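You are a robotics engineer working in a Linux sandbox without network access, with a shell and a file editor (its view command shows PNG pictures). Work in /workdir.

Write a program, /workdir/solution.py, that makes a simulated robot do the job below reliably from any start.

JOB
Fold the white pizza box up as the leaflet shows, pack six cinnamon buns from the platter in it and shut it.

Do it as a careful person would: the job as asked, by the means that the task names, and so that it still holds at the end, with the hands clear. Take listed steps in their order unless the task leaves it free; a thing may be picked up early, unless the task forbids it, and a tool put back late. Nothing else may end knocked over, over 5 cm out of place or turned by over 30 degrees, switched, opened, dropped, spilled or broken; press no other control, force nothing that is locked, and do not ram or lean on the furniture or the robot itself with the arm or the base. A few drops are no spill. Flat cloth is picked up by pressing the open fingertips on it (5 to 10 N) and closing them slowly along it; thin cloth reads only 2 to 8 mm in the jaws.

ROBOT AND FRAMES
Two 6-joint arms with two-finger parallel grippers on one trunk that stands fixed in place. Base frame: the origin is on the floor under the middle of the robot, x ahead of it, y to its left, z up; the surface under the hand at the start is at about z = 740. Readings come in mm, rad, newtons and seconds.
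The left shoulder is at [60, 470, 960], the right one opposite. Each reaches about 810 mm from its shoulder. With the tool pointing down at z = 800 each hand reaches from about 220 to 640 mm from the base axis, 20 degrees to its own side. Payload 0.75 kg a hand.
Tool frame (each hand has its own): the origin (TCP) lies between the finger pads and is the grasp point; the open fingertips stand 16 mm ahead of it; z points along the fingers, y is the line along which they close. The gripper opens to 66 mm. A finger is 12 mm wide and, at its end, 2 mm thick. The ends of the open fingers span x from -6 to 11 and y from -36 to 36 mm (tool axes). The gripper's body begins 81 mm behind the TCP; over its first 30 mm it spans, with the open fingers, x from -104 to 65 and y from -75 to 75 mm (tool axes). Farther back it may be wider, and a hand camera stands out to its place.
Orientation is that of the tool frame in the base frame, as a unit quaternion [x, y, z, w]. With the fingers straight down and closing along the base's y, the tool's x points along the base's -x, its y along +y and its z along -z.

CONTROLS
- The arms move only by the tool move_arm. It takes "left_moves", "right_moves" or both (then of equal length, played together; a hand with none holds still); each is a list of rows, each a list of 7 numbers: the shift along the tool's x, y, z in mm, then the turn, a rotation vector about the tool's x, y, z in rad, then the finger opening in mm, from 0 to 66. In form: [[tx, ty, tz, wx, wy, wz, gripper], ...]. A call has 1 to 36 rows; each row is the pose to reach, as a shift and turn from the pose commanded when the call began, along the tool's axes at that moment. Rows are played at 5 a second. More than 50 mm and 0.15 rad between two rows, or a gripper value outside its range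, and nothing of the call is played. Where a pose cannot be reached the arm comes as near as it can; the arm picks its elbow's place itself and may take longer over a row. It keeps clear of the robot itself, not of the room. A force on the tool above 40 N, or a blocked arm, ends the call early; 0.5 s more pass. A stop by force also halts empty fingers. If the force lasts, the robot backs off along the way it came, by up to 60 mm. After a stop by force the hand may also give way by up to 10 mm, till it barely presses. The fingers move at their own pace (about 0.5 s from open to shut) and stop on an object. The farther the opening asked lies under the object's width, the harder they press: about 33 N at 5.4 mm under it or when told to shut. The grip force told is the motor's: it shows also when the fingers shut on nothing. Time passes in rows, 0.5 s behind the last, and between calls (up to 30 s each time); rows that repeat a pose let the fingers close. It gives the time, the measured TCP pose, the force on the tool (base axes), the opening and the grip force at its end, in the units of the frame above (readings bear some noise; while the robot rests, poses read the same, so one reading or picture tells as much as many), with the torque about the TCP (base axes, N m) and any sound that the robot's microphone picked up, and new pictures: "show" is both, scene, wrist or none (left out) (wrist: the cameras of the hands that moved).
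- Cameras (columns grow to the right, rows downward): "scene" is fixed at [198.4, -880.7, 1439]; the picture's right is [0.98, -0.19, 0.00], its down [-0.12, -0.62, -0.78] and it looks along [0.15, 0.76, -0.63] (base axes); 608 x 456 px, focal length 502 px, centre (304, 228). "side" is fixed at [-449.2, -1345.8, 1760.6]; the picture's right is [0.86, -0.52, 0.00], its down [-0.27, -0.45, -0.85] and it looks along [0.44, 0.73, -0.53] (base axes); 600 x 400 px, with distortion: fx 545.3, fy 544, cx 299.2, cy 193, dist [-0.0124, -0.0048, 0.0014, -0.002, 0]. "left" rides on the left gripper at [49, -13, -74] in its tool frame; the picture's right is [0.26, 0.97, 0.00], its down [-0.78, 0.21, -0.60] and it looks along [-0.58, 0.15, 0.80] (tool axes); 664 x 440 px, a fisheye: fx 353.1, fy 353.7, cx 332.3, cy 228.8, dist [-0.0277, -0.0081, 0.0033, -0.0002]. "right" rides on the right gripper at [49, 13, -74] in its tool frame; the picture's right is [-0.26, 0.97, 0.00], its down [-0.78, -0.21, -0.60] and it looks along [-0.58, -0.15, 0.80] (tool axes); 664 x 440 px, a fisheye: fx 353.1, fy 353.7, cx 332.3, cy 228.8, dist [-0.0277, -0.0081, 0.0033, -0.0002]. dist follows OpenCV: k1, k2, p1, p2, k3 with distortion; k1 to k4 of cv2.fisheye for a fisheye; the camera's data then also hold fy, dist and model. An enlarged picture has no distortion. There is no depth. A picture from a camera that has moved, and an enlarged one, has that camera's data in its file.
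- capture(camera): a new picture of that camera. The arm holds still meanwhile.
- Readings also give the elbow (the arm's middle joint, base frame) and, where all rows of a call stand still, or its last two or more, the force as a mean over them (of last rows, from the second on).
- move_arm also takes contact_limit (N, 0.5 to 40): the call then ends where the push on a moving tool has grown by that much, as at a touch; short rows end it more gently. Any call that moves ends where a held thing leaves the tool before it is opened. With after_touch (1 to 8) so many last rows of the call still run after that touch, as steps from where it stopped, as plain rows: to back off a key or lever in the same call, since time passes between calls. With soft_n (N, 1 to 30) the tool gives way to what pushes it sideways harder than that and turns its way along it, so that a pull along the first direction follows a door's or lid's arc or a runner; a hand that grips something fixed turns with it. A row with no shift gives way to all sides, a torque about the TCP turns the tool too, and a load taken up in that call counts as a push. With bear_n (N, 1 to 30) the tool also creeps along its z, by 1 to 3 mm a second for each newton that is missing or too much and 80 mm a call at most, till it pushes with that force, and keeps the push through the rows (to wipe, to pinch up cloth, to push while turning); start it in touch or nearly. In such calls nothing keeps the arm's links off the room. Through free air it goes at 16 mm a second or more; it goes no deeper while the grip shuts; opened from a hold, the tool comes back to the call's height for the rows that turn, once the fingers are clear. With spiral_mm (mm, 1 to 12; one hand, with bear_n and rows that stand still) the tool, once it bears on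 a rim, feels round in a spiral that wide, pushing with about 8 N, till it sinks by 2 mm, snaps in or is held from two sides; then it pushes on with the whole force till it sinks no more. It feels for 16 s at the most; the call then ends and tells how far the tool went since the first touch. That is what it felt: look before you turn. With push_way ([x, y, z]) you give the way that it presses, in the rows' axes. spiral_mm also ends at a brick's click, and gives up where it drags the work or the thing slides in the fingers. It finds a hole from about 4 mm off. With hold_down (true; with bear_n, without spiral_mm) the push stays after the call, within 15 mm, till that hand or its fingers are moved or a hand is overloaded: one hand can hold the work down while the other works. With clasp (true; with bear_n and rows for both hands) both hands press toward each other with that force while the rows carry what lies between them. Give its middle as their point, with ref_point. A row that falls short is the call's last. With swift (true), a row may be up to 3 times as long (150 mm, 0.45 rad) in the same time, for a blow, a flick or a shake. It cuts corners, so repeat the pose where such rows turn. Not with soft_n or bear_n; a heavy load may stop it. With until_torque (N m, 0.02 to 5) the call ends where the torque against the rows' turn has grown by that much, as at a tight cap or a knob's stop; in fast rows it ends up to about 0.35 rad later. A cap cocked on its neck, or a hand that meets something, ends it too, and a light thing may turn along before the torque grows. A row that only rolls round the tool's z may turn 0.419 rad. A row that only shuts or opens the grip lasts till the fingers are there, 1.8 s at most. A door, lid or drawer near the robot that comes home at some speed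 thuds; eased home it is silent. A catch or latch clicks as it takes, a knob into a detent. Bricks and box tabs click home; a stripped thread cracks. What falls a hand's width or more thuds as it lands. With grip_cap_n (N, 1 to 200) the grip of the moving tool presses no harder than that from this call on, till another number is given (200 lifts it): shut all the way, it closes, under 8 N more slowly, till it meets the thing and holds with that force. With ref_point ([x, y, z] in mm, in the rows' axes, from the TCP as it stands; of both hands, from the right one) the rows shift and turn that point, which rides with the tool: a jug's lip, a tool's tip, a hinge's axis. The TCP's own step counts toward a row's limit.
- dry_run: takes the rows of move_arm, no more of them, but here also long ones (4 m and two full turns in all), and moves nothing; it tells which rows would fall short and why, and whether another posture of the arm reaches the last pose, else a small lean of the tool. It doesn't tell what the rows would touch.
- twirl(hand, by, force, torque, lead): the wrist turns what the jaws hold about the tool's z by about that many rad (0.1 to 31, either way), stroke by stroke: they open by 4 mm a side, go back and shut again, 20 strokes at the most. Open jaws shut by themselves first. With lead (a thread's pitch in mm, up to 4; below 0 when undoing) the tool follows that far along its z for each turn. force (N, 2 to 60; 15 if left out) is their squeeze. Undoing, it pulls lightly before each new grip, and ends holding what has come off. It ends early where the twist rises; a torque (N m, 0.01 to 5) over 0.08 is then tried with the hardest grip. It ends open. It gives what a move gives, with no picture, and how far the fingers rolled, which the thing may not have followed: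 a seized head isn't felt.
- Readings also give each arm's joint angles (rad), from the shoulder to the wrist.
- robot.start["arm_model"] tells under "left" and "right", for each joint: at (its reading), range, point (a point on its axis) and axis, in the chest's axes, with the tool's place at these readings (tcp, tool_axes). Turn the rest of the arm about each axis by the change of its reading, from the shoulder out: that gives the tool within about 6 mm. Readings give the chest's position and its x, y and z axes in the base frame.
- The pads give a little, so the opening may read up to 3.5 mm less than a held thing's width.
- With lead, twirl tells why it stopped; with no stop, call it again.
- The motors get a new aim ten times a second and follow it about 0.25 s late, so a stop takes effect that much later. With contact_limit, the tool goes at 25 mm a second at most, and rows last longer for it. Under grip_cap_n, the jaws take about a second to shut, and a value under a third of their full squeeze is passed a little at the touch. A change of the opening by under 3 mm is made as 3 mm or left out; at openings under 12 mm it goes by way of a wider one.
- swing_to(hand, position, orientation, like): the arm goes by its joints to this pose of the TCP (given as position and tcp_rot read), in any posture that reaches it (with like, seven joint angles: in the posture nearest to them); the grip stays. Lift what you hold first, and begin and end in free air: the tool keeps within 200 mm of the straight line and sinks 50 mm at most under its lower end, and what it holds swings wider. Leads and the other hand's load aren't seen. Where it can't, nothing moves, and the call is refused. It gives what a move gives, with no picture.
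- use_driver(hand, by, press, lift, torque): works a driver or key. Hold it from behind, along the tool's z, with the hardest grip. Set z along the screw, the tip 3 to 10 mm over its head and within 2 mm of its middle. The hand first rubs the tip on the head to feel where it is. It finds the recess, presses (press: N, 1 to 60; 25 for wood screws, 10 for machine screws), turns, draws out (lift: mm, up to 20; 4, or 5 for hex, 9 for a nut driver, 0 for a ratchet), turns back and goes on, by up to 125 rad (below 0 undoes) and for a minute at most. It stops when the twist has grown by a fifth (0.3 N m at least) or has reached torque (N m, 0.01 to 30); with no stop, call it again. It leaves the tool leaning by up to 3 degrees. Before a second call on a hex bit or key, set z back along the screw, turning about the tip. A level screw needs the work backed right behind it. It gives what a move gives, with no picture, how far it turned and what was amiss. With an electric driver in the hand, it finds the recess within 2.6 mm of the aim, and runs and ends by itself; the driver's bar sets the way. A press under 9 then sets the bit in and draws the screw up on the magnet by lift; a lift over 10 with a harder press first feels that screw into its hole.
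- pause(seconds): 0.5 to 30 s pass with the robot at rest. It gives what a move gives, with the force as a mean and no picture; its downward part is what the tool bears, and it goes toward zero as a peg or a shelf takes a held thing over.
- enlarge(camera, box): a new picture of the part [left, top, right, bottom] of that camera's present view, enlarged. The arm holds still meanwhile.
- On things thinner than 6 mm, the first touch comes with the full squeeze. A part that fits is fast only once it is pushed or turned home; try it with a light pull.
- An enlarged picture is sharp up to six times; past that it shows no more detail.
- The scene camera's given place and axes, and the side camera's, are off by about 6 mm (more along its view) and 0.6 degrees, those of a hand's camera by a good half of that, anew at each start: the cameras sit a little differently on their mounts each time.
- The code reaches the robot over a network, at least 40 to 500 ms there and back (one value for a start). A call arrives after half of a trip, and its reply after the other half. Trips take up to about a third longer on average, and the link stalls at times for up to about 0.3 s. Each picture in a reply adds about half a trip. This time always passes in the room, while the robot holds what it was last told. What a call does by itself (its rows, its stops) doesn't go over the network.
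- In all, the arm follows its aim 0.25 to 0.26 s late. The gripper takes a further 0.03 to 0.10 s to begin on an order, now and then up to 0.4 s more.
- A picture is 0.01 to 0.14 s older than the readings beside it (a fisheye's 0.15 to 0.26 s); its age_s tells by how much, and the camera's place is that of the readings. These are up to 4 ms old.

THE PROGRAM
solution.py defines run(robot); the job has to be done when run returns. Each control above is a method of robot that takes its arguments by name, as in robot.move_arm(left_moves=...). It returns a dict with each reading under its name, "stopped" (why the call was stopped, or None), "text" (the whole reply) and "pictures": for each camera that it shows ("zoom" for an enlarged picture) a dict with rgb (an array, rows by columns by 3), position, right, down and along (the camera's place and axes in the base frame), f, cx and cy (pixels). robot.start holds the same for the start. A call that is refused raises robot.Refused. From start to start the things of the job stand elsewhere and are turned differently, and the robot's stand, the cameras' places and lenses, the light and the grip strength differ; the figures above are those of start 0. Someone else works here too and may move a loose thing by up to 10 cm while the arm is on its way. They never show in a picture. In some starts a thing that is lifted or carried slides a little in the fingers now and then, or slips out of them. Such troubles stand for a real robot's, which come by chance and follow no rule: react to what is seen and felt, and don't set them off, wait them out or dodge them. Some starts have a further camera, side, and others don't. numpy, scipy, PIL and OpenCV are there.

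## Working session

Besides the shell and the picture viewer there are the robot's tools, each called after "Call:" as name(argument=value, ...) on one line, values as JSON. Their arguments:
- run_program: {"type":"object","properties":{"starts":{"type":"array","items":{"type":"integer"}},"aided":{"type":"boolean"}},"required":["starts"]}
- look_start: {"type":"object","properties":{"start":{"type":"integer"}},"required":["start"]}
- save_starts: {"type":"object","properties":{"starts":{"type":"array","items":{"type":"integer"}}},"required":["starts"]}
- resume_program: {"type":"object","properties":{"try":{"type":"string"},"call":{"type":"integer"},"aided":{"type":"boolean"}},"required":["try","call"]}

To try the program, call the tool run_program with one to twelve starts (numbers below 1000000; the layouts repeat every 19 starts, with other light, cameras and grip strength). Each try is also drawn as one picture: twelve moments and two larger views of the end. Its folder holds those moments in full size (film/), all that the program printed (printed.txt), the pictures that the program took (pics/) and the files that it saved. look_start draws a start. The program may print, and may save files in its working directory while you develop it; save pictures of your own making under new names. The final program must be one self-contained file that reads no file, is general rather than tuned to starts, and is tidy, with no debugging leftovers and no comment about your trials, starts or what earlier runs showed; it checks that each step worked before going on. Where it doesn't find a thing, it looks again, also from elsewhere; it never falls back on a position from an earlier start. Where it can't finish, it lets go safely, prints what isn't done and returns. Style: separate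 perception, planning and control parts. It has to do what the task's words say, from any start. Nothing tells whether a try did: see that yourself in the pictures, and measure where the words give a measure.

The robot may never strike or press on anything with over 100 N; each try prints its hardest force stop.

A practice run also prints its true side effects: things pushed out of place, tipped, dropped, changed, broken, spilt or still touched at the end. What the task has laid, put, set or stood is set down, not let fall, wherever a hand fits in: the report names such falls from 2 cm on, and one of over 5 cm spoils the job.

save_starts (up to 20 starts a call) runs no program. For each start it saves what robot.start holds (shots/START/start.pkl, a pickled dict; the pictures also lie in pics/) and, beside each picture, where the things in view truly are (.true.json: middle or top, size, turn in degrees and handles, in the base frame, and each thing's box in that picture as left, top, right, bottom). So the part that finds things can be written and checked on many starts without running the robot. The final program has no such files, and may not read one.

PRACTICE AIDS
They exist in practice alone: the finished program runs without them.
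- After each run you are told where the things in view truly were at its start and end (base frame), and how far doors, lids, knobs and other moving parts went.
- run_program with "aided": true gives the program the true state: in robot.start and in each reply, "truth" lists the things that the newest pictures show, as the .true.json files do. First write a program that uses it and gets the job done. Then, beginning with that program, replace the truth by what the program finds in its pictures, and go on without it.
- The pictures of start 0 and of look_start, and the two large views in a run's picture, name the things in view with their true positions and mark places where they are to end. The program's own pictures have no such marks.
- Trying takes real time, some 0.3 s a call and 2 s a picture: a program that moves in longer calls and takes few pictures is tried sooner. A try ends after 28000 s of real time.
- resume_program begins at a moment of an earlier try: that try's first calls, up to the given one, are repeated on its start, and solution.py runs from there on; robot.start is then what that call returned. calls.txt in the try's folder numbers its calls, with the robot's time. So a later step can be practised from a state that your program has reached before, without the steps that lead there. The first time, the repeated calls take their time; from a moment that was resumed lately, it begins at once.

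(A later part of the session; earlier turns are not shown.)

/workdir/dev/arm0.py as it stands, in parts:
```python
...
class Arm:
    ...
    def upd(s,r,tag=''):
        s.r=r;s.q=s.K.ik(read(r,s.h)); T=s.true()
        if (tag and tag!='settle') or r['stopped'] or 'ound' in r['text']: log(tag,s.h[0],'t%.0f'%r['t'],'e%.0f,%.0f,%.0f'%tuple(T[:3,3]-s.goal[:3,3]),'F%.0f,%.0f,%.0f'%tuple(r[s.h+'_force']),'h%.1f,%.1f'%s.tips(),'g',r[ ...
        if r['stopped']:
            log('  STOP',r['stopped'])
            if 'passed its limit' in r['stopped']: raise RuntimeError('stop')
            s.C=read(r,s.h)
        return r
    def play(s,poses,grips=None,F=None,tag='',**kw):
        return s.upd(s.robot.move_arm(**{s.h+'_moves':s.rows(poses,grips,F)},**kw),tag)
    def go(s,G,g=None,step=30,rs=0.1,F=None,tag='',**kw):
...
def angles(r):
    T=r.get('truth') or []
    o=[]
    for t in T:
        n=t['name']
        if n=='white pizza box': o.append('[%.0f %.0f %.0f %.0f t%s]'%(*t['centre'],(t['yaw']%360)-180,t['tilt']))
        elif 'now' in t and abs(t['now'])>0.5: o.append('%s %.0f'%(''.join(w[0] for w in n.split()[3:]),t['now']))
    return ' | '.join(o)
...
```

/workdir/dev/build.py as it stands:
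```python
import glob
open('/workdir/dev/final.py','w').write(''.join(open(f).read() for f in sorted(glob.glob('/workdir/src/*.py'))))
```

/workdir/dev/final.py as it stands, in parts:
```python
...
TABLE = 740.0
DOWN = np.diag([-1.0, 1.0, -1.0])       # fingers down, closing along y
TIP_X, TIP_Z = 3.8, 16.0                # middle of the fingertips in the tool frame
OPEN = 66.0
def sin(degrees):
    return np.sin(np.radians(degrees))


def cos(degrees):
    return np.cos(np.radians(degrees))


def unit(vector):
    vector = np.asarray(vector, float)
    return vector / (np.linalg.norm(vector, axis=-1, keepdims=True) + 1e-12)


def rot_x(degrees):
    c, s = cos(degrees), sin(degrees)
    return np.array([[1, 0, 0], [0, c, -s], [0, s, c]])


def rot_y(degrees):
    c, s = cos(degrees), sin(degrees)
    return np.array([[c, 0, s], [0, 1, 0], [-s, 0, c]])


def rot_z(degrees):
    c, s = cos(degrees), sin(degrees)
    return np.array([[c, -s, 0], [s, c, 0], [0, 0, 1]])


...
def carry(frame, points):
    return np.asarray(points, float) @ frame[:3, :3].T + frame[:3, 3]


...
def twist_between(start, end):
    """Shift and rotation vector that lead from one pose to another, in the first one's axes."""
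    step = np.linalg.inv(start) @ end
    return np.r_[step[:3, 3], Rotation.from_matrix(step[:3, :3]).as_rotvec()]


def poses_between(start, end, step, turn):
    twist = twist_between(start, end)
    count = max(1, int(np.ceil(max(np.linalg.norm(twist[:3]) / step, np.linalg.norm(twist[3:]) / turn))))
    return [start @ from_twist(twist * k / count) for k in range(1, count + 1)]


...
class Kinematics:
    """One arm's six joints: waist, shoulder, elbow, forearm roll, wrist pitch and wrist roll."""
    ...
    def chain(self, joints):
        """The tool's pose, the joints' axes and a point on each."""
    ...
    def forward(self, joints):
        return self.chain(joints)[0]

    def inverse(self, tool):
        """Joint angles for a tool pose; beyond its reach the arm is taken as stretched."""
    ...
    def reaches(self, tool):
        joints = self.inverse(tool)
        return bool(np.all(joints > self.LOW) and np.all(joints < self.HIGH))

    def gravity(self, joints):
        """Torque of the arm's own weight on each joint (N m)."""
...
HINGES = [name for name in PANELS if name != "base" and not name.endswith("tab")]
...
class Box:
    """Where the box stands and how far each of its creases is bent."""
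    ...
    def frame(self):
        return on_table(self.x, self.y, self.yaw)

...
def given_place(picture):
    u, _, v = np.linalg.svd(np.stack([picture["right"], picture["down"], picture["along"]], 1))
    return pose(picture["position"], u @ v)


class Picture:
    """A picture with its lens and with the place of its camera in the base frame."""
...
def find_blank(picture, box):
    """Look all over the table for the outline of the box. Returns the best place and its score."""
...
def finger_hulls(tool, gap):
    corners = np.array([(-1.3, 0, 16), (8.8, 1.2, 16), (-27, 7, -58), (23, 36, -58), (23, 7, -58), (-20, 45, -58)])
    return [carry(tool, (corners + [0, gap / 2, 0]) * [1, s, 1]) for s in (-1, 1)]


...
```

View /workdir/runs/027_start12/pics/435_zoom.png

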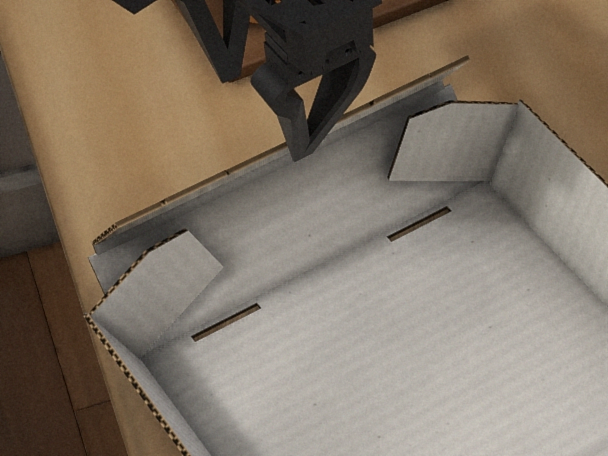

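View /workdir/start0/pics/000_scene.png

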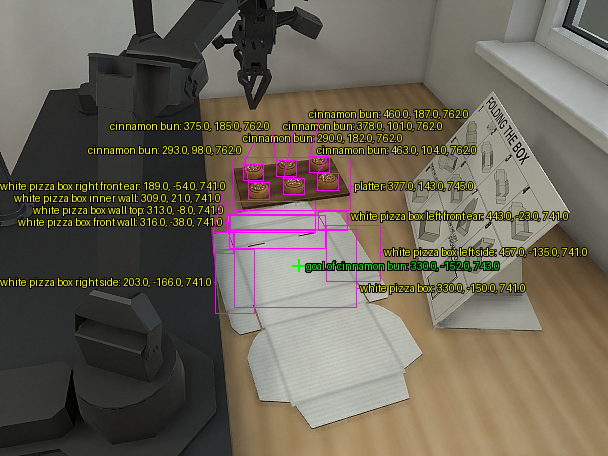

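```bash
cd /workdir && cat runs/027_start12/log.txt | cut -c1-200; ls dev/ck; cat shots/12/pics/000_scene.true.json | head -c 2500
```

```text
== d3
drag r t542 e5,-13,1 F-6,-11,15 h3.2,3.9 g 65.2 0.1   [382 -238 741 14 t0] | ls 68 | rs 74 | lbe -1 | rbe -1 | lfe 73 | rfe 77
end r t545 e0,1,2 F-0,-0,-7 h76.5,76.7 g 65.6 0.2   [381 -236 742 14 t0] | ls 68 | rs 74 | lfe 73 | rfe 77 | lbe -1 | rbe -1
CKPT d3 call 326
== fw
press r t559 e1,1,1 F-1,0,17 h3.8,1.4 g 65.2 0.0   [381 -236 742 14 t0] | iw 76 | wt 17 | rfe 77 | lfe 73 | ls 68 | rs 74
   tilt -2.08
shut r t566 e1,-0,1 F1,3,18 h3.7,1.3 g 60.4 8.8   [381 -236 742 14 t0] | wt 17 | iw 76 | rfe 77 | lfe 73 | ls 68 | rs 74
tilt 16/60 r t572 e1,1,1 F2,4,20 h4.0,20.5 g 59.6 6.6   [381 -236 742 14 t0] | fw 18 | iw 76 | wt 21 | rfe 77 | lfe 73 | ls 68 | rs 74
tilt 21/60 r t574 e1,1,1 F3,4,18 h3.9,25.3 g 59.4 5.5   [381 -236 742 14 t0] | fw 23 | iw 76 | wt 21 | rfe 77 | lfe 73 | ls 68 | rs 74
back -2/66 r t576 e1,1,1 F-2,-2,16 h3.8,2.1 g 65.0 0.1   [381 -237 742 14 t0] | fw 8 | wt 17 | iw 76 | rfe 77 | lfe 73 | ls 68 | rs 74
press r t586 e0,-1,1 F-2,-1,18 h3.6,1.3 g 65.6 0.4   [381 -236 742 14 t0] | fw 8 | wt 17 | iw 76 | rfe 77 | lfe 73 | rs 74 | ls 68
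   tilt -2.01
shut r t593 e0,-1,1 F2,3,18 h3.6,1.3 g 61.2 9.3   [381 -236 742 14 t0] | fw 8 | wt 17 | iw 76 | rfe 77 | lfe 73 | rs 74 | ls 68
tilt 16/61 r t599 e0,-1,1 F2,3,18 h3.9,20.1 g 60.2 6.3   [381 -236 741 14 t0] | fw 27 | wt 17 | iw 76 | rfe 77 | lfe 73 | rs 74 | ls 68
tilt 26/60 r t602 e-0,0,1 F1,1,14 h4.5,29.3 g 56.0 9.2   [381 -237 742 14 t0] | fw 35 | wt 18 | iw 76 | rfe 77 | lfe 73 | rs 74 | ls 68
tilt 36/56 r t604 e-1,1,2 F0,1,19 h4.6,37.9 g 56.0 8.0   [381 -237 742 14 t0] | fw 45 | wt 19 | iw 76 | rfe 77 | lfe 73 | rs 74 | ls 68
tilt 45/56 r t605 e-1,1,2 F-0,-1,18 h5.0,45.0 g 56.0 8.0   [381 -237 742 14 t0] | fw 54 | wt 19 | iw 76 | rfe 77 | lfe 75 | rs 74 | ls 68
back -2/66 r t609 e-0,1,1 F-1,-2,15 h3.7,2.4 g 64.6 0.0   [381 -238 742 14 t0] | fw 22 | wt 18 | iw 76 | rfe 77 | lfe 74 | rs 74 | ls 68
press r t619 e0,-0,1 F-3,-2,16 h3.7,1.1 g 64.8 0.0   [381 -238 742 14 t0] | fw 22 | wt 18 | iw 76 | rfe 77 | lfe 74 | rs 74 | ls 68
   tilt -2.31
tilt 26/36 r t625 e1,-3,-1 F0,0,15 h4.0,15.0 g 25.4 5.4   [381 -238 741 14 t0] | fw 84 | wt 17 | iw 58 | rfe 93 | lfe 99 | ls 68 | rs 73
tilt 36/25 r t627 e0,0,1 F0,1,18 h4.3,18.3 g 23.6 5.3   [381 -238 741 14 t0] | fw 97 | wt 17 | iw 54 | lfe 117 | rfe 120 | ls 72 | rs 73
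tilt 45/24 r t629 e-0,1,1 F-1,-1,18 h4.1,20.9 g 23.8 6.5   [381 -238 741 14 t0] | fw 104 | wt 21 | iw 51 | lfe 146 | rfe 147 | ls 68 | rs 69
back -2/66 r t632 e1,-1,1 F-4,-4,17 h3.7,1.9 g 65.6 0.1   [381 -240 742 14 t0] | fw 54 | wt 17 | iw 61 | lfe 78 | rfe 80 | ls 68 | rs 68
up r t634 e0,1,0 F-1,-0,-6 h78.2,78.2 g 66.0 0.1   [380 -241 742 14 t0] | iw 61 | wt 17 | fw 52 | lfe 78 | rfe 80 | ls 68 | rs 68
end r t636 e0,1,1 F1,2,-5 h78.7,78.7 g 66.0 0.0   [380 -241 742 14 t0] | iw 61 | wt 17 | fw 52 | lfe 78 | rfe 80 | ls 68 | rs 68
CKPT fw call 378
== f2
   zoom [380 -241 742 14 t0] | iw 61 | wt 17 | fw 52 | lfe 78 | rfe 80 | ls 68 | rs 68
end r t638 e0,2,2 F-2,-1,-6 h79.6,79.7 g 66.0 0.1   [380 -241 742 14 t0] | iw 61 | wt 17 | fw 51 | lfe 78 | rfe 80 | ls 68 | rs 68
CKPT f2 call 381
102.2.pkl
11.6.pkl
12.5.pkl
132.1.pkl
220.5.pkl
245.8.pkl
246.8.pkl
265.2.pkl
270.6.pkl
272.3.pkl
290.9.pkl
315.0.pkl
327.6.pkl
329.3.pkl
329.7.pkl
339.9.pkl
354.1.pkl
377.6.pkl
379.4.pkl
528.2.pkl
530.4.pkl
544.8.pkl
635.5.pkl
637.6.pkl
{"time_s": 0.0, "things": [{"name": "white pizza box", "centre": [437.0, -230.0, 741.0], "size": [203.0, 173.0, 3.0], "yaw": -178.0, "tilt": 0, "foot_top_z": [740.0, 743.0], "box": [245, 227, 359, 310]}, {"name": "cinnamon bun", "centre": [392.0, 38.0, 762.0], "size": [50.0, 49.0, 24.0], "yaw": 165.0, "tilt": 0, "foot_top_z": [750.0, 774.0], "box": [237, 183, 257, 200]}, {"name": "white pizza box inside", "top": [437.0, -231.0, 743.0], "size": [176.0, 136.0], "yaw": -178.0}, {"name": "cinnamon bun", "centre": [561.0, 63.0, 762.0], "size": [50.0, 49.0, 24.0], "yaw": 73.0, "tilt": 0, "foot_top_z": [750.0, 774.0], "box": [295, 163, 313, 178]}, {"name": "cinnamon bun", "centre": [477.0, 50.0, 762.0], "size": [50.0, 49.0, 24.0], "yaw": -61.0, "tilt": 0, "foot_top_z":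 [750.0, 774.0], "box": [267, 173, 286, 189]}, {"name": "cinnamon bun", "centre": [548.0, 146.0, 762.0], "size": [50.0, 49.0, 24.0], "yaw": 6.0, "tilt": 0, "foot_top_z": [750.0, 774.0], "box": [280, 147, 298, 162]}, {"name": "cinnamon bun", "centre": [380.0, 121.0, 762.0], "size": [50.0, 49.0, 24.0], "yaw": 98.0, "tilt": 0, "foot_top_z": [750.0, 774.0], "box": [224, 166, 243, 182]}, {"name": "cinnamon bun", "centre": [464.0, 133.0, 762.0], "size": [50.0, 49.0, 24.0], "yaw": -128.0, "tilt": 0, "foot_top_z": [750.0, 774.0], "box": [253, 157, 271, 172]}, {"name": "white pizza box right front ear", "centre": [305.0, -122.0, 741.0], "handles": [[308.0, -99.0, 741.0]], "moves": "turns", "axis": [1.0, 0.04, 0.0], "pivot": [305.0, -151.0, 741.0], "now": -0.0, "shut_open": [90.0, 0.0], "box": [219, 236, 244, 260]}, {"name": "white pizza box right side", "centre": [309.0, -234.0, 741.0], "moves": "turns", "axis": [-0.04, 1.0, 0.0], "pivot": [336.0, -233.0, 741.0], "now": 0.0, "shut_open": [90.0, 0.0], "box": [223, 253, 271, 319]}, {"name": "white pizza box front wall", "centre": [433.0, -116.0, 741.0], "moves": "turns", "axis": [1.0, 0.04, 0.0], "pivot": [434.0, -143.0, 741.0], "now": -0.0, "shut_open": [90.0, 0.0], "box": [238, 213, 325, 252]}, {"name": "white pizza box wall top", "centre": [432.0, -86.0, 741.0], "moves": "turns", "axis": [1.0, 0.04, 0.0], "pivot": [432.0, -90.0, 741.0], "now": -0.0, "shut_open": [90.0, 0.0], "box": [239, 212, 314, 236]}, {"name": "white pizza box inner wall", "centre": [431.0, -57.0, 741.0], "handles": [[430.0, -39.0, 741.0]], "moves": "turns", "axis": [1.0, 0.04, 0.0], "pivot": [432.0, -83.0, 741.0], "now": -0.0, "shut_open": [90.0, 0.0], "box": [233, 200, 314, 235]}, {"na
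```

```bash
cd /workdir && ls runs/006_start13/pics | tr '\n' ' '; python3 - <<'E'
from PIL import Image
import glob
fs=['start0/pics/000_right.png','start0/pics/000_left.png','shots/3/pics/000_left.png','shots/7/pics/000_right.png']
M=Image.new('RGB',(1328,880))
for i,f in enumerate(['shots/0/pics/000_right.png','shots/0/pics/000_left.png','shots/3/pics/000_left.png','shots/7/pics/000_right.png']): M.paste(Image.open(f),((i%2)*664,(i//2)*440))
M.save('/tmp/m.png')
import pickle
d=pickle.load(open('shots/0/start.pkl','rb')); print({k:v for k,v in d.items() if k not in('pictures','text','arm_model')}); print({k:v for k,v in d['pictures']['right'].items() if k!='rgb'})
E
```

```text
000_left.json 000_left.png 000_right.json 000_right.png 000_scene.json 000_scene.png 000_side.json 000_side.png 006_right.json 006_right.png 010_right.json 010_right.png 014_right.json 014_right.png 018_right.json 018_right.png 022_right.json 022_right.png 026_right.json 026_right.png 030_right.json 030_right.png 034_right.json 034_right.png 038_right.json 038_right.png 042_right.json 042_right.png 046_right.json 046_right.png 050_right.json 050_right.png 054_right.json 054_right.png 058_right.json 058_right.png 062_right.json 062_right.png 066_right.json 066_right.png 071_left.json 071_left.png 075_left.json 075_left.png 079_left.json 079_left.png 082_left.json 082_left.png 086_left.json 086_left.png 090_left.json 090_left.png 094_left.json 094_left.png 098_left.json 098_left.png 101_left.json 101_left.png 105_left.json 105_left.png 108_left.json 108_left.png 112_left.json 112_left.png 115_left.json 115_left.png 119_left.json 119_left.png 123_left.json 123_left.png 126_left.json 126_left.png {'stopped': None, 't': 0.0, 'left_position': [311.9, 167.4, 1071.9], 'left_tcp_rot': [0.001, 1.0, 0.008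, -0.007], 'left_force': [0.1, -0.2, 0.3], 'left_torque': [-0.01, 0.0, -0.01], 'left_finger_gap': 65.9, 'left_grasp_force': 0.0, 'left_joint angles': [0.876, 0.133, 0.0, 1.365, 0.002, 1.665, 0.873], 'left_elbow': [123.1, 394.1, 1250.0], 'right_position': [281.8, -61.4, 1072.2], 'right_tcp_rot': [-0.004, 1.0, -0.01, -0.005], 'right_force': [-1.2, -0.7, 0.2], 'right_torque': [0.0, -0.01, 0.02], 'right_finger_gap': 65.9, 'right_grasp_force': 0.1, 'right_joint angles': [1.073, 0.417, 0.0, 0.946, 0.002, 1.801, 1.066], 'right_elbow': [143.8, -314.9, 1210.1], 'chest position': [-0.1, 0.0, 960.0], 'chest axes': [[1.0, 0.0, 0.0], [0.0, 1.0, 0.0], [0.0, 0.0, 1.0]]}
{'position': array([ 233.9,  -46.9, 1145.8]), 'right': array([ 0.2486,  0.9684, -0.0236]), 'down': array([ 0.7845, -0.187 ,  0.5914]), 'along': array([ 0.5682, -0.1656, -0.806 ]), 'f': 353.1, 'cx': 332.3, 'cy': 228.8, 'fy': 353.7, 'dist': array([-0.0277, -0.0081,  0.0033, -0.0002]), 'model': 'fisheye', 'age_s': 0.173}
```

View /tmp/m.png

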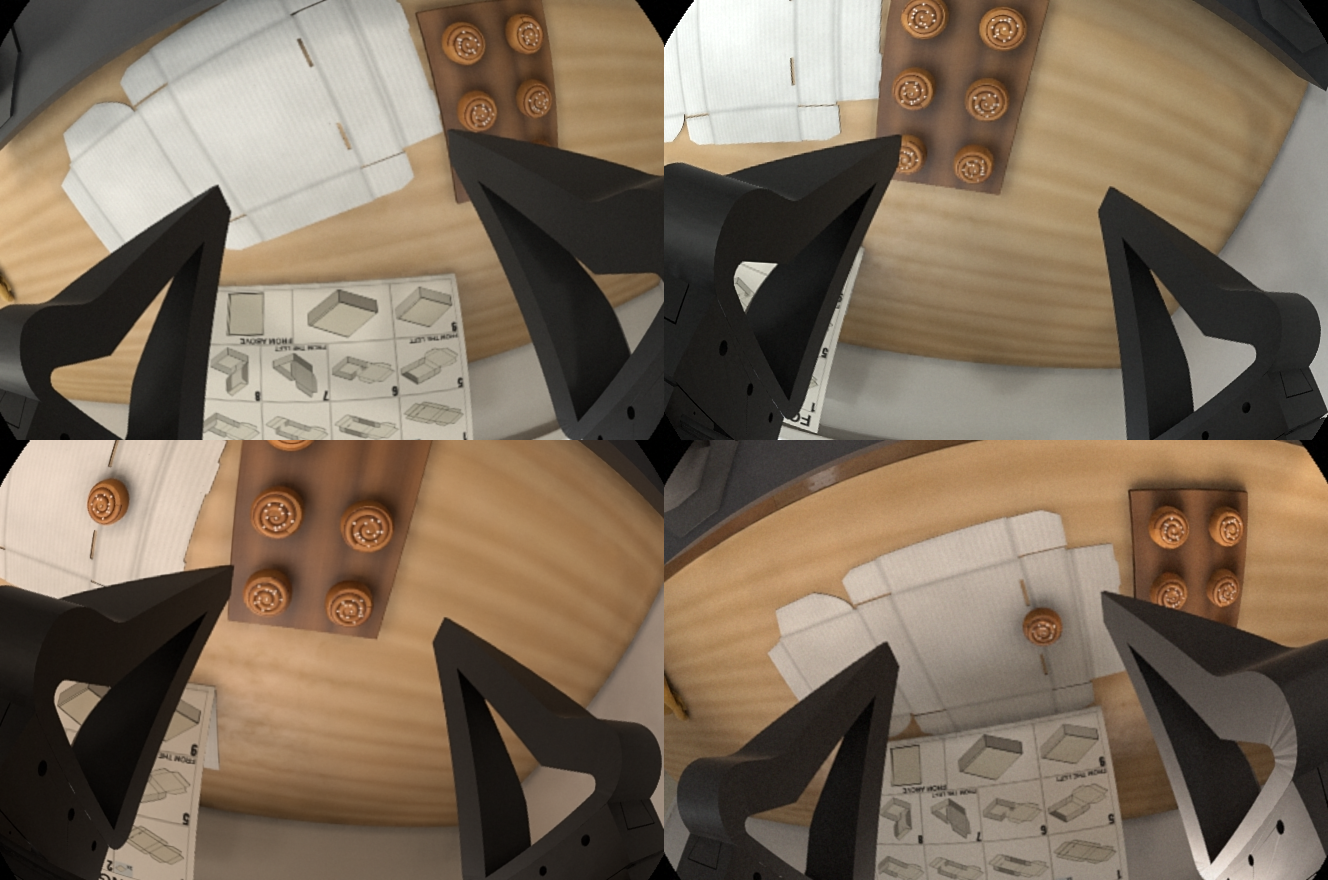

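```bash
cd /workdir && cat > src/d_control.py <<'E'


# ======================================================================================
# Control
# ======================================================================================

class Stopped(Exception):
    """A move ended before its last row."""


class Arm:
    """Moves one hand to true poses, allowing for joint offsets, sag and friction."""

    SAG = np.array([0, 2.75, 3.1, 12, 9, 0]) / 1000             # rad per N m of the arm's own weight
    FRICTION = np.array([4.2, 0.5, 0, 3, 2, 6]) / 1000          # rad
    LOAD_FRICTION = np.array([0, 1.75, 2.5, 0, 0, 0]) / 1000    # rad per N m
    STIFFNESS = np.array([130, 215, 210, 80, 130, 30.0])        # N m per rad

    def __init__(self, robot, side):
        self.robot, self.side, self.kinematics = robot, side, Kinematics(side)
        self.reading, self.opening, self.way = robot.start, OPEN, np.zeros(6)
        self.given_mount = np.linalg.inv(self.read_pose) @ given_place(robot.start["pictures"][side])
        self.set_calibration(np.zeros(6), self.given_mount)
        self.rest_here()

    def set_calibration(self, offsets, mount):
        self.offsets, self.mount = offsets, mount

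    @property
    def read_pose(self):
        return pose(self.reading[f"{self.side}_position"],
                    Rotation.from_quat(self.reading[f"{self.side}_tcp_rot"]).as_matrix())

    @property
    def joints(self):
        return self.kinematics.inverse(self.read_pose)

    @property
    def pose(self):
        return self.kinematics.forward(self.joints + self.offsets)

    @property
    def goal(self):
        return self.kinematics.forward(self.aim + self.offsets)

    @property
    def gap(self):
        return self.reading[f"{self.side}_finger_gap"]

    def rest_here(self):
        """Take the present pose as the goal, and reckon the command that holds the free arm there."""
        self.aim, self.trim = self.joints, np.zeros(6)
        self.command = self.command_for(self.pose, np.zeros(3))

    def command_for(self, target, push):
        """The pose to command so that the hand comes to a true pose and pushes there."""
        joints = self.kinematics.inverse(target) - self.offsets
        moved = abs(joints - self.aim) > 0.0006
        self.way, self.aim = np.where(moved, np.sign(joints - self.aim), self.way), np.where(moved, joints, self.aim)
        tool, axes, points = self.kinematics.chain(joints)
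        torque = np.cross(axes, (carry(tool, [0, 0, TIP_Z]) - points) / 1000) @ push
        weight = self.kinematics.gravity(joints)
        friction = (self.FRICTION + self.LOAD_FRICTION * abs(weight - torque)) * self.way
        return self.kinematics.forward(joints - self.SAG * weight + friction + torque / self.STIFFNESS + self.trim)

    def send(self, rows, **options):
        self.reading = self.robot.move_arm(**{f"{self.side}_moves": np.array(rows, float).tolist()}, **options)
        if self.reading["stopped"]:
            self.aim, self.command = self.joints, self.read_pose
            raise Stopped(self.reading["stopped"])

    def play(self, poses, grips=None, push=(0, 0, 0), **options):
        """Go through true poses, one to a row, pushing with the given force."""
        grips = np.clip(np.broadcast_to(self.opening if grips is None else grips, len(poses)), 0, OPEN)
        steps, last = [], self.command
        for target, grip in zip(poses, grips):
            command = self.command_for(target, push)
            steps += [(step, grip) for step in poses_between(last, command, 48, 0.145)]
            last = command
        self.aim = self.kinematics.inverse(poses[-1]) - self.offsets
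        for first in range(0, len(steps), 36):
            rows = [[*twist_between(self.command, step), grip] for step, grip in steps[first:first + 36]]
            self.command, self.opening = steps[first + len(rows) - 1]
            self.send(rows, **options)

    def move(self, target, grip=None, step=30, turn=0.1, **options):
        self.play(poses_between(self.goal, target, step, turn) + [target], grip, **options)

    def travel(self, target, grip=None, step=44, **options):
        """A long move through free air: the TCP goes straight, while the joints pick the way to turn."""
        start, joints = self.goal, self.kinematics.inverse(target) - self.offsets
        path = [self.kinematics.forward(self.aim + share * (joints - self.aim) + self.offsets)
                for share in np.linspace(0, 1, 21)]
        turn = sum(np.linalg.norm(twist_between(a, b)[3:]) for a, b in zip(path, path[1:]))
        count = int(max(np.linalg.norm(target[:3, 3] - start[:3, 3]) / step, turn / 0.13)) + 1
        poses = [pose(start[:3, 3] + share * (target[:3, 3] - start[:3, 3]),
                      self.kinematics.forward(self.aim + share * (joints - self.aim) + self.offsets)[:3, :3])
                 for share in np.arange(1, count + 1) / count]
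        self.play(poses + [target], grip, **options)
        if np.linalg.norm(self.pose[:3, 3] - target[:3, 3]) > 8:
            self.rest_here()
            self.move(target)

    def grip(self, opening, **options):
        self.opening = opening
        self.send([[0, 0, 0, 0, 0, 0, opening]], **options)

    def error(self):
        twist = twist_between(self.goal, self.pose)
        return max(np.linalg.norm(twist[:3]), 140 * np.linalg.norm(twist[3:]))

    def settle(self, tolerance=0.8):
        """Trim the command until the free hand is where it should be."""
        for _ in range(3):
            if self.error() < tolerance:
                return
            error = self.aim - self.joints
            error[abs(error) < 0.0008] = 0
            self.trim = np.clip(self.trim + error * np.where(np.sign(error) == self.way, 0.9, 0.5), -0.006, 0.006)
            self.way = np.where(error != 0, np.sign(error), self.way)
            self.play([self.goal] * 2)

    def capture(self):
        """A picture of the hand's camera, and the joint readings that go with it."""
        data = self.robot.capture(camera=self.side)["pictures"][self.side]
        return data, self.kinematics.inverse(given_place(data) @ np.linalg.inv(self.given_mount))

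    def picture(self, data=None, joints=None):
        if data is None:
            data, joints = self.capture()
        tool = self.kinematics.forward(joints + self.offsets)
        return Picture(data, tool @ self.mount, finger_hulls(tool, self.gap))
E
cat > dev/h.py <<'E'
"""dev harness: logging proxy + checkpoints around final.py"""
import sys,pickle,time,traceback,os
sys.path.insert(0,'/workdir/dev')
import final
from final import *
np.set_printoptions(suppress=True,precision=1,linewidth=170)
LOG=open('log.txt','w')
def log(*a): print(*a,file=LOG,flush=True)
def short(n): return ''.join(w[0] for w in n.split())
def angles(r):
    o=[]
    for t in r.get('truth') or []:
        n=t['name']
        if n=='white pizza box': o.append('[%.0f %.0f %.0f %.0f t%s]'%(*t['centre'],(t['yaw']%360)-180,t['tilt']))
        elif 'now' in t and abs(t['now'])>1.5: o.append('%s %.0f'%(short(n[16:]),t['now']))
    return ' '.join(o[:1]+sorted(o[1:]))
def show(b): return None if b is None else '[%.1f %.1f %.1f] '%(b.x,b.y,b.yaw)+' '.join(sorted('%s %.0f'%(short(n),a) for n,a in b.angles.items() if abs(a)>1.5))
class Proxy:
    verbose=False
    def __init__(s,robot,n=0):
        s._r=robot;s.n=n;s.start=robot.start;s.Refused=robot.Refused;s.last=robot.start;s.known={};s.note(robot.start)
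    def note(s,r):
        s.last=r
        for t in r.get('truth') or []:
            if t['name']=='white pizza box': s.known['box']=t
            elif 'now' in t: s.known[t['name'][16:]]=t['now']
    def truth(s):
        t=s.known['box']; return Box(t['centre'][0],t['centre'][1],t['yaw']%360-180,{h:s.known.get(h,0.) for h in HINGES})
    def __getattr__(s,k):
        f=getattr(s._r,k)
        def g(**kw):
            s.n+=1; r=f(**kw); s.note(r)
            snd=[l for l in r['text'].split('\n') if 'ound' in l or 'heard' in l]
            if k=='move_arm' and (s.verbose or r['stopped'] or snd):
                h='left' if 'left_moves' in kw else 'right'
                log('  .',s.n,h[0],'t%.0f'%r['t'],'F%.0f,%.0f,%.0f'%tuple(r[h+'_force']),'g',r[h+'_finger_gap'],r[h+'_grasp_force'],(r['stopped'] or '')[:100],snd or '',angles(r))
            return r
        return g
def tips(A):
    T=A.pose;g=A.gap/2
    return 'h%.1f,%.1f'%tuple((T@[TIP_X,y,16,1])[2]-740 for y in (-g,g))
def st(A,tag=''):
    r=A.reading; log(tag,A.side[0],'t%.0f'%r['t'],'e%.0f,%.0f,%.0f'%tuple(A.pose[:3,3]-A.goal[:3,3]),'F%.0f,%.0f,%.0f'%tuple(r[A.side+'_force']),tips(A),'g',A.gap,r[A.side+'_grasp_force'],angles(r))
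SC={}
def zoom(robot,X,half=110,cam='scene'):
    if cam not in SC: SC[cam]=robot.capture(camera=cam)['pictures'][cam]
    p=SC[cam]
    d=np.array(X)-p['position']; z=d@p['along']; q=np.array([p['f']*(d@p['right'])/z+p['cx'],p['f']*(d@p['down'])/z+p['cy']]); w=half*p['f']/z
    H,W=p['rgb'].shape[:2]; q=np.clip(q,[w,w*.75],[W-w,H-w*.75])
    r=robot.enlarge(camera=cam,box=[int(q[0]-w),int(q[1]-w*.75),int(q[0]+w),int(q[1]+w*.75)]); log('   zoom',angles(r)); return r
class P(pickle.Pickler):
    def persistent_id(s,o): return 'robot' if isinstance(o,Proxy) else None
def stages(robot,init,L,stop=None):
    t=robot.start.get('t',0); robot=Proxy(robot)
    key=lambda r:'/workdir/dev/ck/%.1f_%.1f_%.1f.pkl'%(r['t'],r['right_position'][0],r['left_position'][0])
    if t>0.5:
        u=pickle.Unpickler(open(key(robot.start),'rb')); u.persistent_load=lambda _:robot
        J,robot.n,robot.known,last=u.load(); i=[n for n,_ in L].index(last)+1
    else: J=init(robot); i=0
    for name,f in L[i:]:
        log('==',name); t0=time.time()
        try: f(J)
        except Exception:
            log(''.join(traceback.format_exc().splitlines(True)[-7:])); zoom(robot,robot.truth().frame[:3,3],220); return
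        r=robot.pause(seconds=0.5)
        P(open(key(r),'wb')).dump((J,robot.n,robot.known,name)); log('CKPT',name,'call',robot.n,'t%.0f'%r['t'],'real %.0f'%(time.time()-t0),angles(r))
        if name==stop: break
E
cat > solution.py <<'E'
import sys; sys.path.insert(0,'/workdir/dev')
from h import *
class J0: pass
def init(robot):
    J=J0(); J.robot=robot; J.left=Arm(robot,'left'); J.right=Arm(robot,'right'); return J
def view_pose(arm,target,rotation,height,ahead):
    """camera `height` over the table, target `ahead` degrees in front of the tool's z"""
    ray=rotation@np.array([-sin(ahead),0,cos(ahead)])
    cam=np.array([*target,TABLE])-ray*height/-ray[2]
    return pose(cam-rotation@arm.mount[:3,3],rotation)
def cal(J):
    robot=J.robot; rec=[]
    box,sc=find_blank(Picture(robot.start['pictures']['scene']),Box(0,0,0)); log(show(box),sc,show(robot.truth()))
    c=carry(box.frame,[0,0,0])[:2]
    J.left.travel(pose([300,250,1070],DOWN))
    for yaw,lx,ly,h,ah in ((0,0,0,360,14),(90,0,0,330,20),(90,0,-22,300,20),(45,25,0,300,14),(-40,-20,-10,330,12),(0,0,-15,260,14),(90,0,0,230,25)):
        R=rot_z(yaw)@rot_x(lx)@rot_y(ly)@DOWN; T=view_pose(J.right,c,R,h,ah); T[0,3]=np.clip(T[0,3],275,450)
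        log(T[:3,3],J.right.kinematics.reaches(T),J.right.kinematics.inverse(T)); J.right.travel(T); st(J.right); rec.append(('right',*J.right.capture(),J.right.gap))
    J.right.travel(pose([300,-520,1050],DOWN))
    c=carry(box.frame,[0,60,0])[:2]
    for yaw,lx,ly,h,ah in ((-90,0,0,380,30),(-90,0,-20,330,20),(-50,0,-15,330,22),(-120,-10,-10,330,25),(0,-35,0,330,12),(-30,-25,-10,280,20)):
        R=rot_z(yaw)@rot_x(lx)@rot_y(ly)@DOWN; T=view_pose(J.left,c,R,h,ah); T[0,3]=np.clip(T[0,3],275,450)
        while not J.left.kinematics.reaches(T): T[:2,3]+=10*unit(J.left.kinematics.shoulder[:2]-T[:2,3])
        log(T[:3,3],J.left.kinematics.reaches(T),J.left.kinematics.inverse(T)); J.left.travel(T); st(J.left); rec.append(('left',*J.left.capture(),J.left.gap))
    for T in (pose([300,130,1020],DOWN),pose([340,100,900],DOWN)):
        J.left.travel(T); rec.append(('plat',*J.left.capture(),J.left.gap))
    pickle.dump((rec,robot.start,robot.last['truth'],robot.truth()),open('rec.pkl','wb'))
def run(robot): stages(robot,init,[('cal',cal)])
E
python3 dev/build.py && sed -i 's/^class J0: pass$/from types import SimpleNamespace as J0/' solution.py && python3 -c "
import sys; sys.path.insert(0,'dev'); import final"
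```

```text
(no output)
```

Call:
run_program(starts=[0,7,13], aided=true)

```text
start 0: the program ran to its end; ended at 57 s after 35 calls; force stops 0; side effects: none; picture: runs/031_start0/film.png
truly, at the start (base frame, mm): white pizza box middle [330.0, -150.0, 741.0], turned -173.0 degrees; cinnamon bun middle [463.0, 104.0, 762.0], turned 67.0 degrees; white pizza box inside top [330.0, -152.0, 743.0], turned -173.0 degrees; cinnamon bun middle [293.0, 98.0, 762.0], turned 159.0 degrees; cinnamon bun middle [290.0, 182.0, 762.0], turned 92.0 degrees; cinnamon bun middle [378.0, 101.0, 762.0], turned -67.0 degrees; cinnamon bun middle [375.0, 185.0, 762.0], turned -134.0 degrees; cinnamon bun middle [460.0, 187.0, 762.0], turned 0.0 degrees; platter middle [377.0, 143.0, 745.0], turned -88.0 degrees; white pizza box front wall middle [316.0, -38.0, 741.0], turned to -0.0 degrees (shut 90.0, open 0.0); white pizza box wall top middle [313.0, -8.0, 741.0], turned to -0.0 degrees (shut 90.0, open 0.0); white pizza box inner wall middle [309.0, 21.0, 741.0], turned to -0.0 degrees (shut 90.0, open 0.0); white pizza box right front ear middle [189.0, -54.0, 741.0], turned to -0.0 degrees (shut 90.0, open 0.0); white pizza box right side middle [203.0, -166.0, 741.0], turned to 0.0 degrees (shut 90.0, open 0.0); white pizza box left front ear middle [443.0, -23.0, 741.0], turned to -0.0 degrees (shut 90.0, open 0.0); white pizza box left side middle [457.0, -135.0, 741.0], turned to 0.0 degrees (shut 90.0, open 0.0)
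truly, at the end (base frame, mm): white pizza box middle [330.0, -150.0, 741.0], turned -173.0 degrees; cinnamon bun middle [463.0, 104.0, 762.0], turned 67.0 degrees; white pizza box inside top [330.0, -152.0, 743.0], turned -173.0 degrees; cinnamon bun middle [293.0, 98.0, 762.0], turned 159.0 degrees; cinnamon bun middle [290.0, 182.0, 762.0], turned 92.0 degrees; cinnamon bun middle [378.0, 101.0, 762.0], turned -67.0 degrees; cinnamon bun middle [375.0, 185.0, 762.0], turned -134.0 degrees; cinnamon bun middle [460.0, 187.0, 762.0], turned 0.0 degrees; platter middle [377.0, 143.0, 745.0], turned -88.0 degrees; white pizza box inner wall middle [309.0, 21.0, 741.0], turned to -0.0 degrees (shut 90.0, open 0.0); white pizza box wall top middle [313.0, -8.0, 741.0], turned to -0.0 degrees (shut 90.0, open 0.0); white pizza box front wall middle [316.0, -38.0, 741.0], turned to -0.0 degrees (shut 90.0, open 0.0); white pizza box left front ear middle [443.0, -23.0, 741.0], turned to -0.0 degrees (shut 90.0, open 0.0); white pizza box right front ear middle [189.0, -54.0, 741.0], turned to -0.0 degrees (shut 90.0, open 0.0); white pizza box left side middle [457.0, -135.0, 741.0], turned to 0.0 degrees (shut 90.0, open 0.0); white pizza box lid flap middle [370.0, -473.0, 741.0], turned to 0.0 degrees (shut 90.0, open 0.0)
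truly, parts that move: white pizza box front wall turns from 90 (shut) to 0 (open) degrees: -0 at the start, -0 to -0 on the way, -0 at the end; white pizza box wall top turns from 90 (shut) to 0 (open) degrees: -0 at the start, -0 to -0 on the way, -0 at the end; white pizza box inner wall turns from 90 (shut) to 0 (open) degrees: -0 at the start, -0 to -0 on the way, -0 at the end; white pizza box right front ear turns from 90 (shut) to 0 (open) degrees: -0 at the start, -0 to -0 on the way, -0 at the end; white pizza box right side turns from 90 (shut) to 0 (open) degrees: 0 at the start, 0 to 0 on the way, 0 at the end; white pizza box left front ear turns from 90 (shut) to 0 (open) degrees: -0 at the start, -0 to -0 on the way, -0 at the end; white pizza box left side turns from 90 (shut) to 0 (open) degrees: 0 at the start, 0 to 0 on the way, 0 at the end; white pizza box back wall turns from 90 (shut) to 0 (open) degrees: -0 at the start, -0 to -0 on the way, -0 at the end

start 7: the program ran to its end; ended at 48 s after 35 calls; force stops 0; side effects: none; picture: runs/031_start7/film.png
truly, at the start (base frame, mm): white pizza box middle [452.0, -199.0, 741.0], turned -175.0 degrees; cinnamon bun middle [405.0, 58.0, 762.0], turned -69.0 degrees; white pizza box inside top [452.0, -201.0, 743.0], turned -175.0 degrees; cinnamon bun middle [320.0, 142.0, 762.0], turned 90.0 degrees; cinnamon bun middle [490.0, 142.0, 762.0], turned -2.0 degrees; cinnamon bun middle [320.0, 58.0, 762.0], turned 157.0 degrees; cinnamon bun middle [435.0, -109.0, 755.0], turned -32.0 degrees; cinnamon bun middle [405.0, 142.0, 762.0], turned -136.0 degrees; white pizza box right front ear middle [315.0, -98.0, 741.0], turned to 0.0 degrees (shut 90.0, open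 0.0); white pizza box right side middle [324.0, -210.0, 741.0], turned to 0.0 degrees (shut 90.0, open 0.0); platter middle [405.0, 100.0, 745.0], turned -90.0 degrees; white pizza box front wall middle [442.0, -86.0, 741.0], turned to 0.0 degrees (shut 90.0, open 0.0); white pizza box wall top middle [440.0, -56.0, 741.0], turned to 0.0 degrees (shut 90.0, open 0.0); white pizza box inner wall middle [437.0, -27.0, 741.0], turned to -0.0 degrees (shut 90.0, open 0.0); white pizza box right back ear middle [334.0, -322.0, 741.0], turned to 0.0 degrees (shut 90.0, open 0.0); white pizza box back wall middle [462.0, -312.0, 741.0], turned to -0.0 degrees (shut 90.0, open 0.0)
truly, at the end (base frame, mm): white pizza box middle [452.0, -199.0, 741.0], turned -175.0 degrees; cinnamon bun middle [405.0, 58.0, 762.0], turned -69.0 degrees; white pizza box inside top [452.0, -201.0, 743.0], turned -175.0 degrees; cinnamon bun middle [320.0, 142.0, 762.0], turned 90.0 degrees; cinnamon bun middle [490.0, 142.0, 762.0], turned -2.0 degrees; cinnamon bun middle [320.0, 58.0, 762.0], turned 157.0 degrees; cinnamon bun middle [435.0, -109.0, 755.0], turned -32.0 degrees; cinnamon bun middle [405.0, 142.0, 762.0], turned -136.0 degrees; platter middle [405.0, 100.0, 745.0], turned -90.0 degrees; white pizza box inner wall middle [437.0, -27.0, 741.0], turned to -0.0 degrees (shut 90.0, open 0.0); white pizza box wall top middle [440.0, -56.0, 741.0], turned to 0.0 degrees (shut 90.0, open 0.0); white pizza box right front ear middle [315.0, -98.0, 741.0], turned to 0.0 degrees (shut 90.0, open 0.0); white pizza box front wall middle [442.0, -86.0, 741.0], turned to 0.0 degrees (shut 90.0, open 0.0); white pizza box right lid wing middle [354.0, -433.0, 741.0], turned to 0.0 degrees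 (shut 90.0, open 0.0); white pizza box left front ear middle [570.0, -76.0, 741.0], turned to 0.0 degrees (shut 90.0, open 0.0); white pizza box right side middle [324.0, -210.0, 741.0], turned to 0.0 degrees (shut 90.0, open 0.0)
truly, parts that move: white pizza box right front ear turns from 90 (shut) to 0 (open) degrees: 0 at the start, 0 to 0 on the way, 0 at the end; white pizza box right side turns from 90 (shut) to 0 (open) degrees: 0 at the start, 0 to 0 on the way, 0 at the end; white pizza box front wall turns from 90 (shut) to 0 (open) degrees: 0 at the start, 0 to 0 on the way, 0 at the end; white pizza box wall top turns from 90 (shut) to 0 (open) degrees: 0 at the start, 0 to 0 on the way, 0 at the end; white pizza box inner wall turns from 90 (shut) to 0 (open) degrees: -0 at the start, -0 to -0 on the way, -0 at the end; white pizza box right back ear turns from 90 (shut) to 0 (open) degrees: 0 at the start, 0 to 0 on the way, 0 at the end; white pizza box back wall turns from 90 (shut) to 0 (open) degrees: -0 at the start, -0 to -0 on the way, -0 at the end; white pizza box left side turns from 90 (shut) to 0 (open) degrees: 0 at the start, 0 to 0 on the way, 0 at the end

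start 13: the program ran to its end; ended at 50 s after 34 calls; force stops 0; side effects: none; picture: runs/031_start13/film.png
truly, at the start (base frame, mm): white pizza box middle [374.0, -222.0, 741.0], turned -180.0 degrees; cinnamon bun middle [458.0, 181.0, 762.0], turned -6.0 degrees; white pizza box inside top [374.0, -223.0, 743.0], turned -180.0 degrees; cinnamon bun middle [288.0, 195.0, 762.0], turned 86.0 degrees; cinnamon bun middle [366.0, 104.0, 762.0], turned -73.0 degrees; cinnamon bun middle [451.0, 98.0, 762.0], turned 61.0 degrees; cinnamon bun middle [282.0, 111.0, 762.0], turned 153.0 degrees; cinnamon bun middle [373.0, 188.0, 762.0], turned -140.0 degrees; platter middle [370.0, 146.0, 745.0], turned -94.0 degrees; white pizza box right front ear middle [246.0, -109.0, 741.0], turned to -0.0 degrees (shut 90.0, open 0.0); white pizza box wall top middle [374.0, -78.0, 741.0], turned to -0.0 degrees (shut 90.0, open 0.0); white pizza box front wall middle [374.0, -108.0, 741.0], turned to -0.0 degrees (shut 90.0, open 0.0); white pizza box inner wall middle [374.0, -49.0, 741.0], turned to -0.0 degrees (shut 90.0, open 0.0); white pizza box right side middle [246.0, -222.0, 741.0], turned to 0.0 degrees (shut 90.0, open 0.0); white pizza box left front ear middle [502.0, -109.0, 741.0], turned to -0.0 degrees (shut 90.0, open 0.0); white pizza box right back ear middle [246.0, -334.0, 741.0], turned to 0.0 degrees (shut 90.0, open 0.0)
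truly, at the end (base frame, mm): white pizza box middle [374.0, -222.0, 741.0], turned -180.0 degrees; cinnamon bun middle [458.0, 181.0, 762.0], turned -6.0 degrees; white pizza box inside top [374.0, -223.0, 743.0], turned -180.0 degrees; cinnamon bun middle [288.0, 195.0, 762.0], turned 86.0 degrees; cinnamon bun middle [366.0, 104.0, 762.0], turned -73.0 degrees; cinnamon bun middle [451.0, 98.0, 762.0], turned 61.0 degrees; cinnamon bun middle [282.0, 111.0, 762.0], turned 153.0 degrees; cinnamon bun middle [373.0, 188.0, 762.0], turned -140.0 degrees; platter middle [370.0, 146.0, 745.0], turned -94.0 degrees; white pizza box inner wall middle [374.0, -49.0, 741.0], turned to -0.0 degrees (shut 90.0, open 0.0); white pizza box wall top middle [374.0, -78.0, 741.0], turned to -0.0 degrees (shut 90.0, open 0.0); white pizza box front wall middle [374.0, -108.0, 741.0], turned to -0.0 degrees (shut 90.0, open 0.0); white pizza box right front ear middle [246.0, -109.0, 741.0], turned to -0.0 degrees (shut 90.0, open 0.0); white pizza box left front ear middle [502.0, -109.0, 741.0], turned to -0.0 degrees (shut 90.0, open 0.0); white pizza box right lid wing middle [257.0, -446.0, 741.0], turned to 0.0 degrees (shut 90.0, open 0.0); white pizza box lid flap middle [374.0, -546.0, 741.0], turned to 0.0 degrees (shut 90.0, open 0.0)
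truly, parts that move: white pizza box right front ear turns from 90 (shut) to 0 (open) degrees: -0 at the start, -0 to -0 on the way, -0 at the end; white pizza box wall top turns from 90 (shut) to 0 (open) degrees: -0 at the start, -0 to -0 on the way, -0 at the end; white pizza box front wall turns from 90 (shut) to 0 (open) degrees: -0 at the start, -0 to -0 on the way, -0 at the end; white pizza box inner wall turns from 90 (shut) to 0 (open) degrees: -0 at the start, -0 to -0 on the way, -0 at the end; white pizza box right side turns from 90 (shut) to 0 (open) degrees: 0 at the start, 0 to 0 on the way, 0 at the end; white pizza box left front ear turns from 90 (shut) to 0 (open) degrees: -0 at the start, -0 to -0 on the way, -0 at the end; white pizza box right back ear turns from 90 (shut) to 0 (open) degrees: 0 at the start, 0 to 0 on the way, 0 at the end; white pizza box back wall turns from 90 (shut) to 0 (open) degrees: -0 at the start, -0 to -0 on the way, -0 at the end
```

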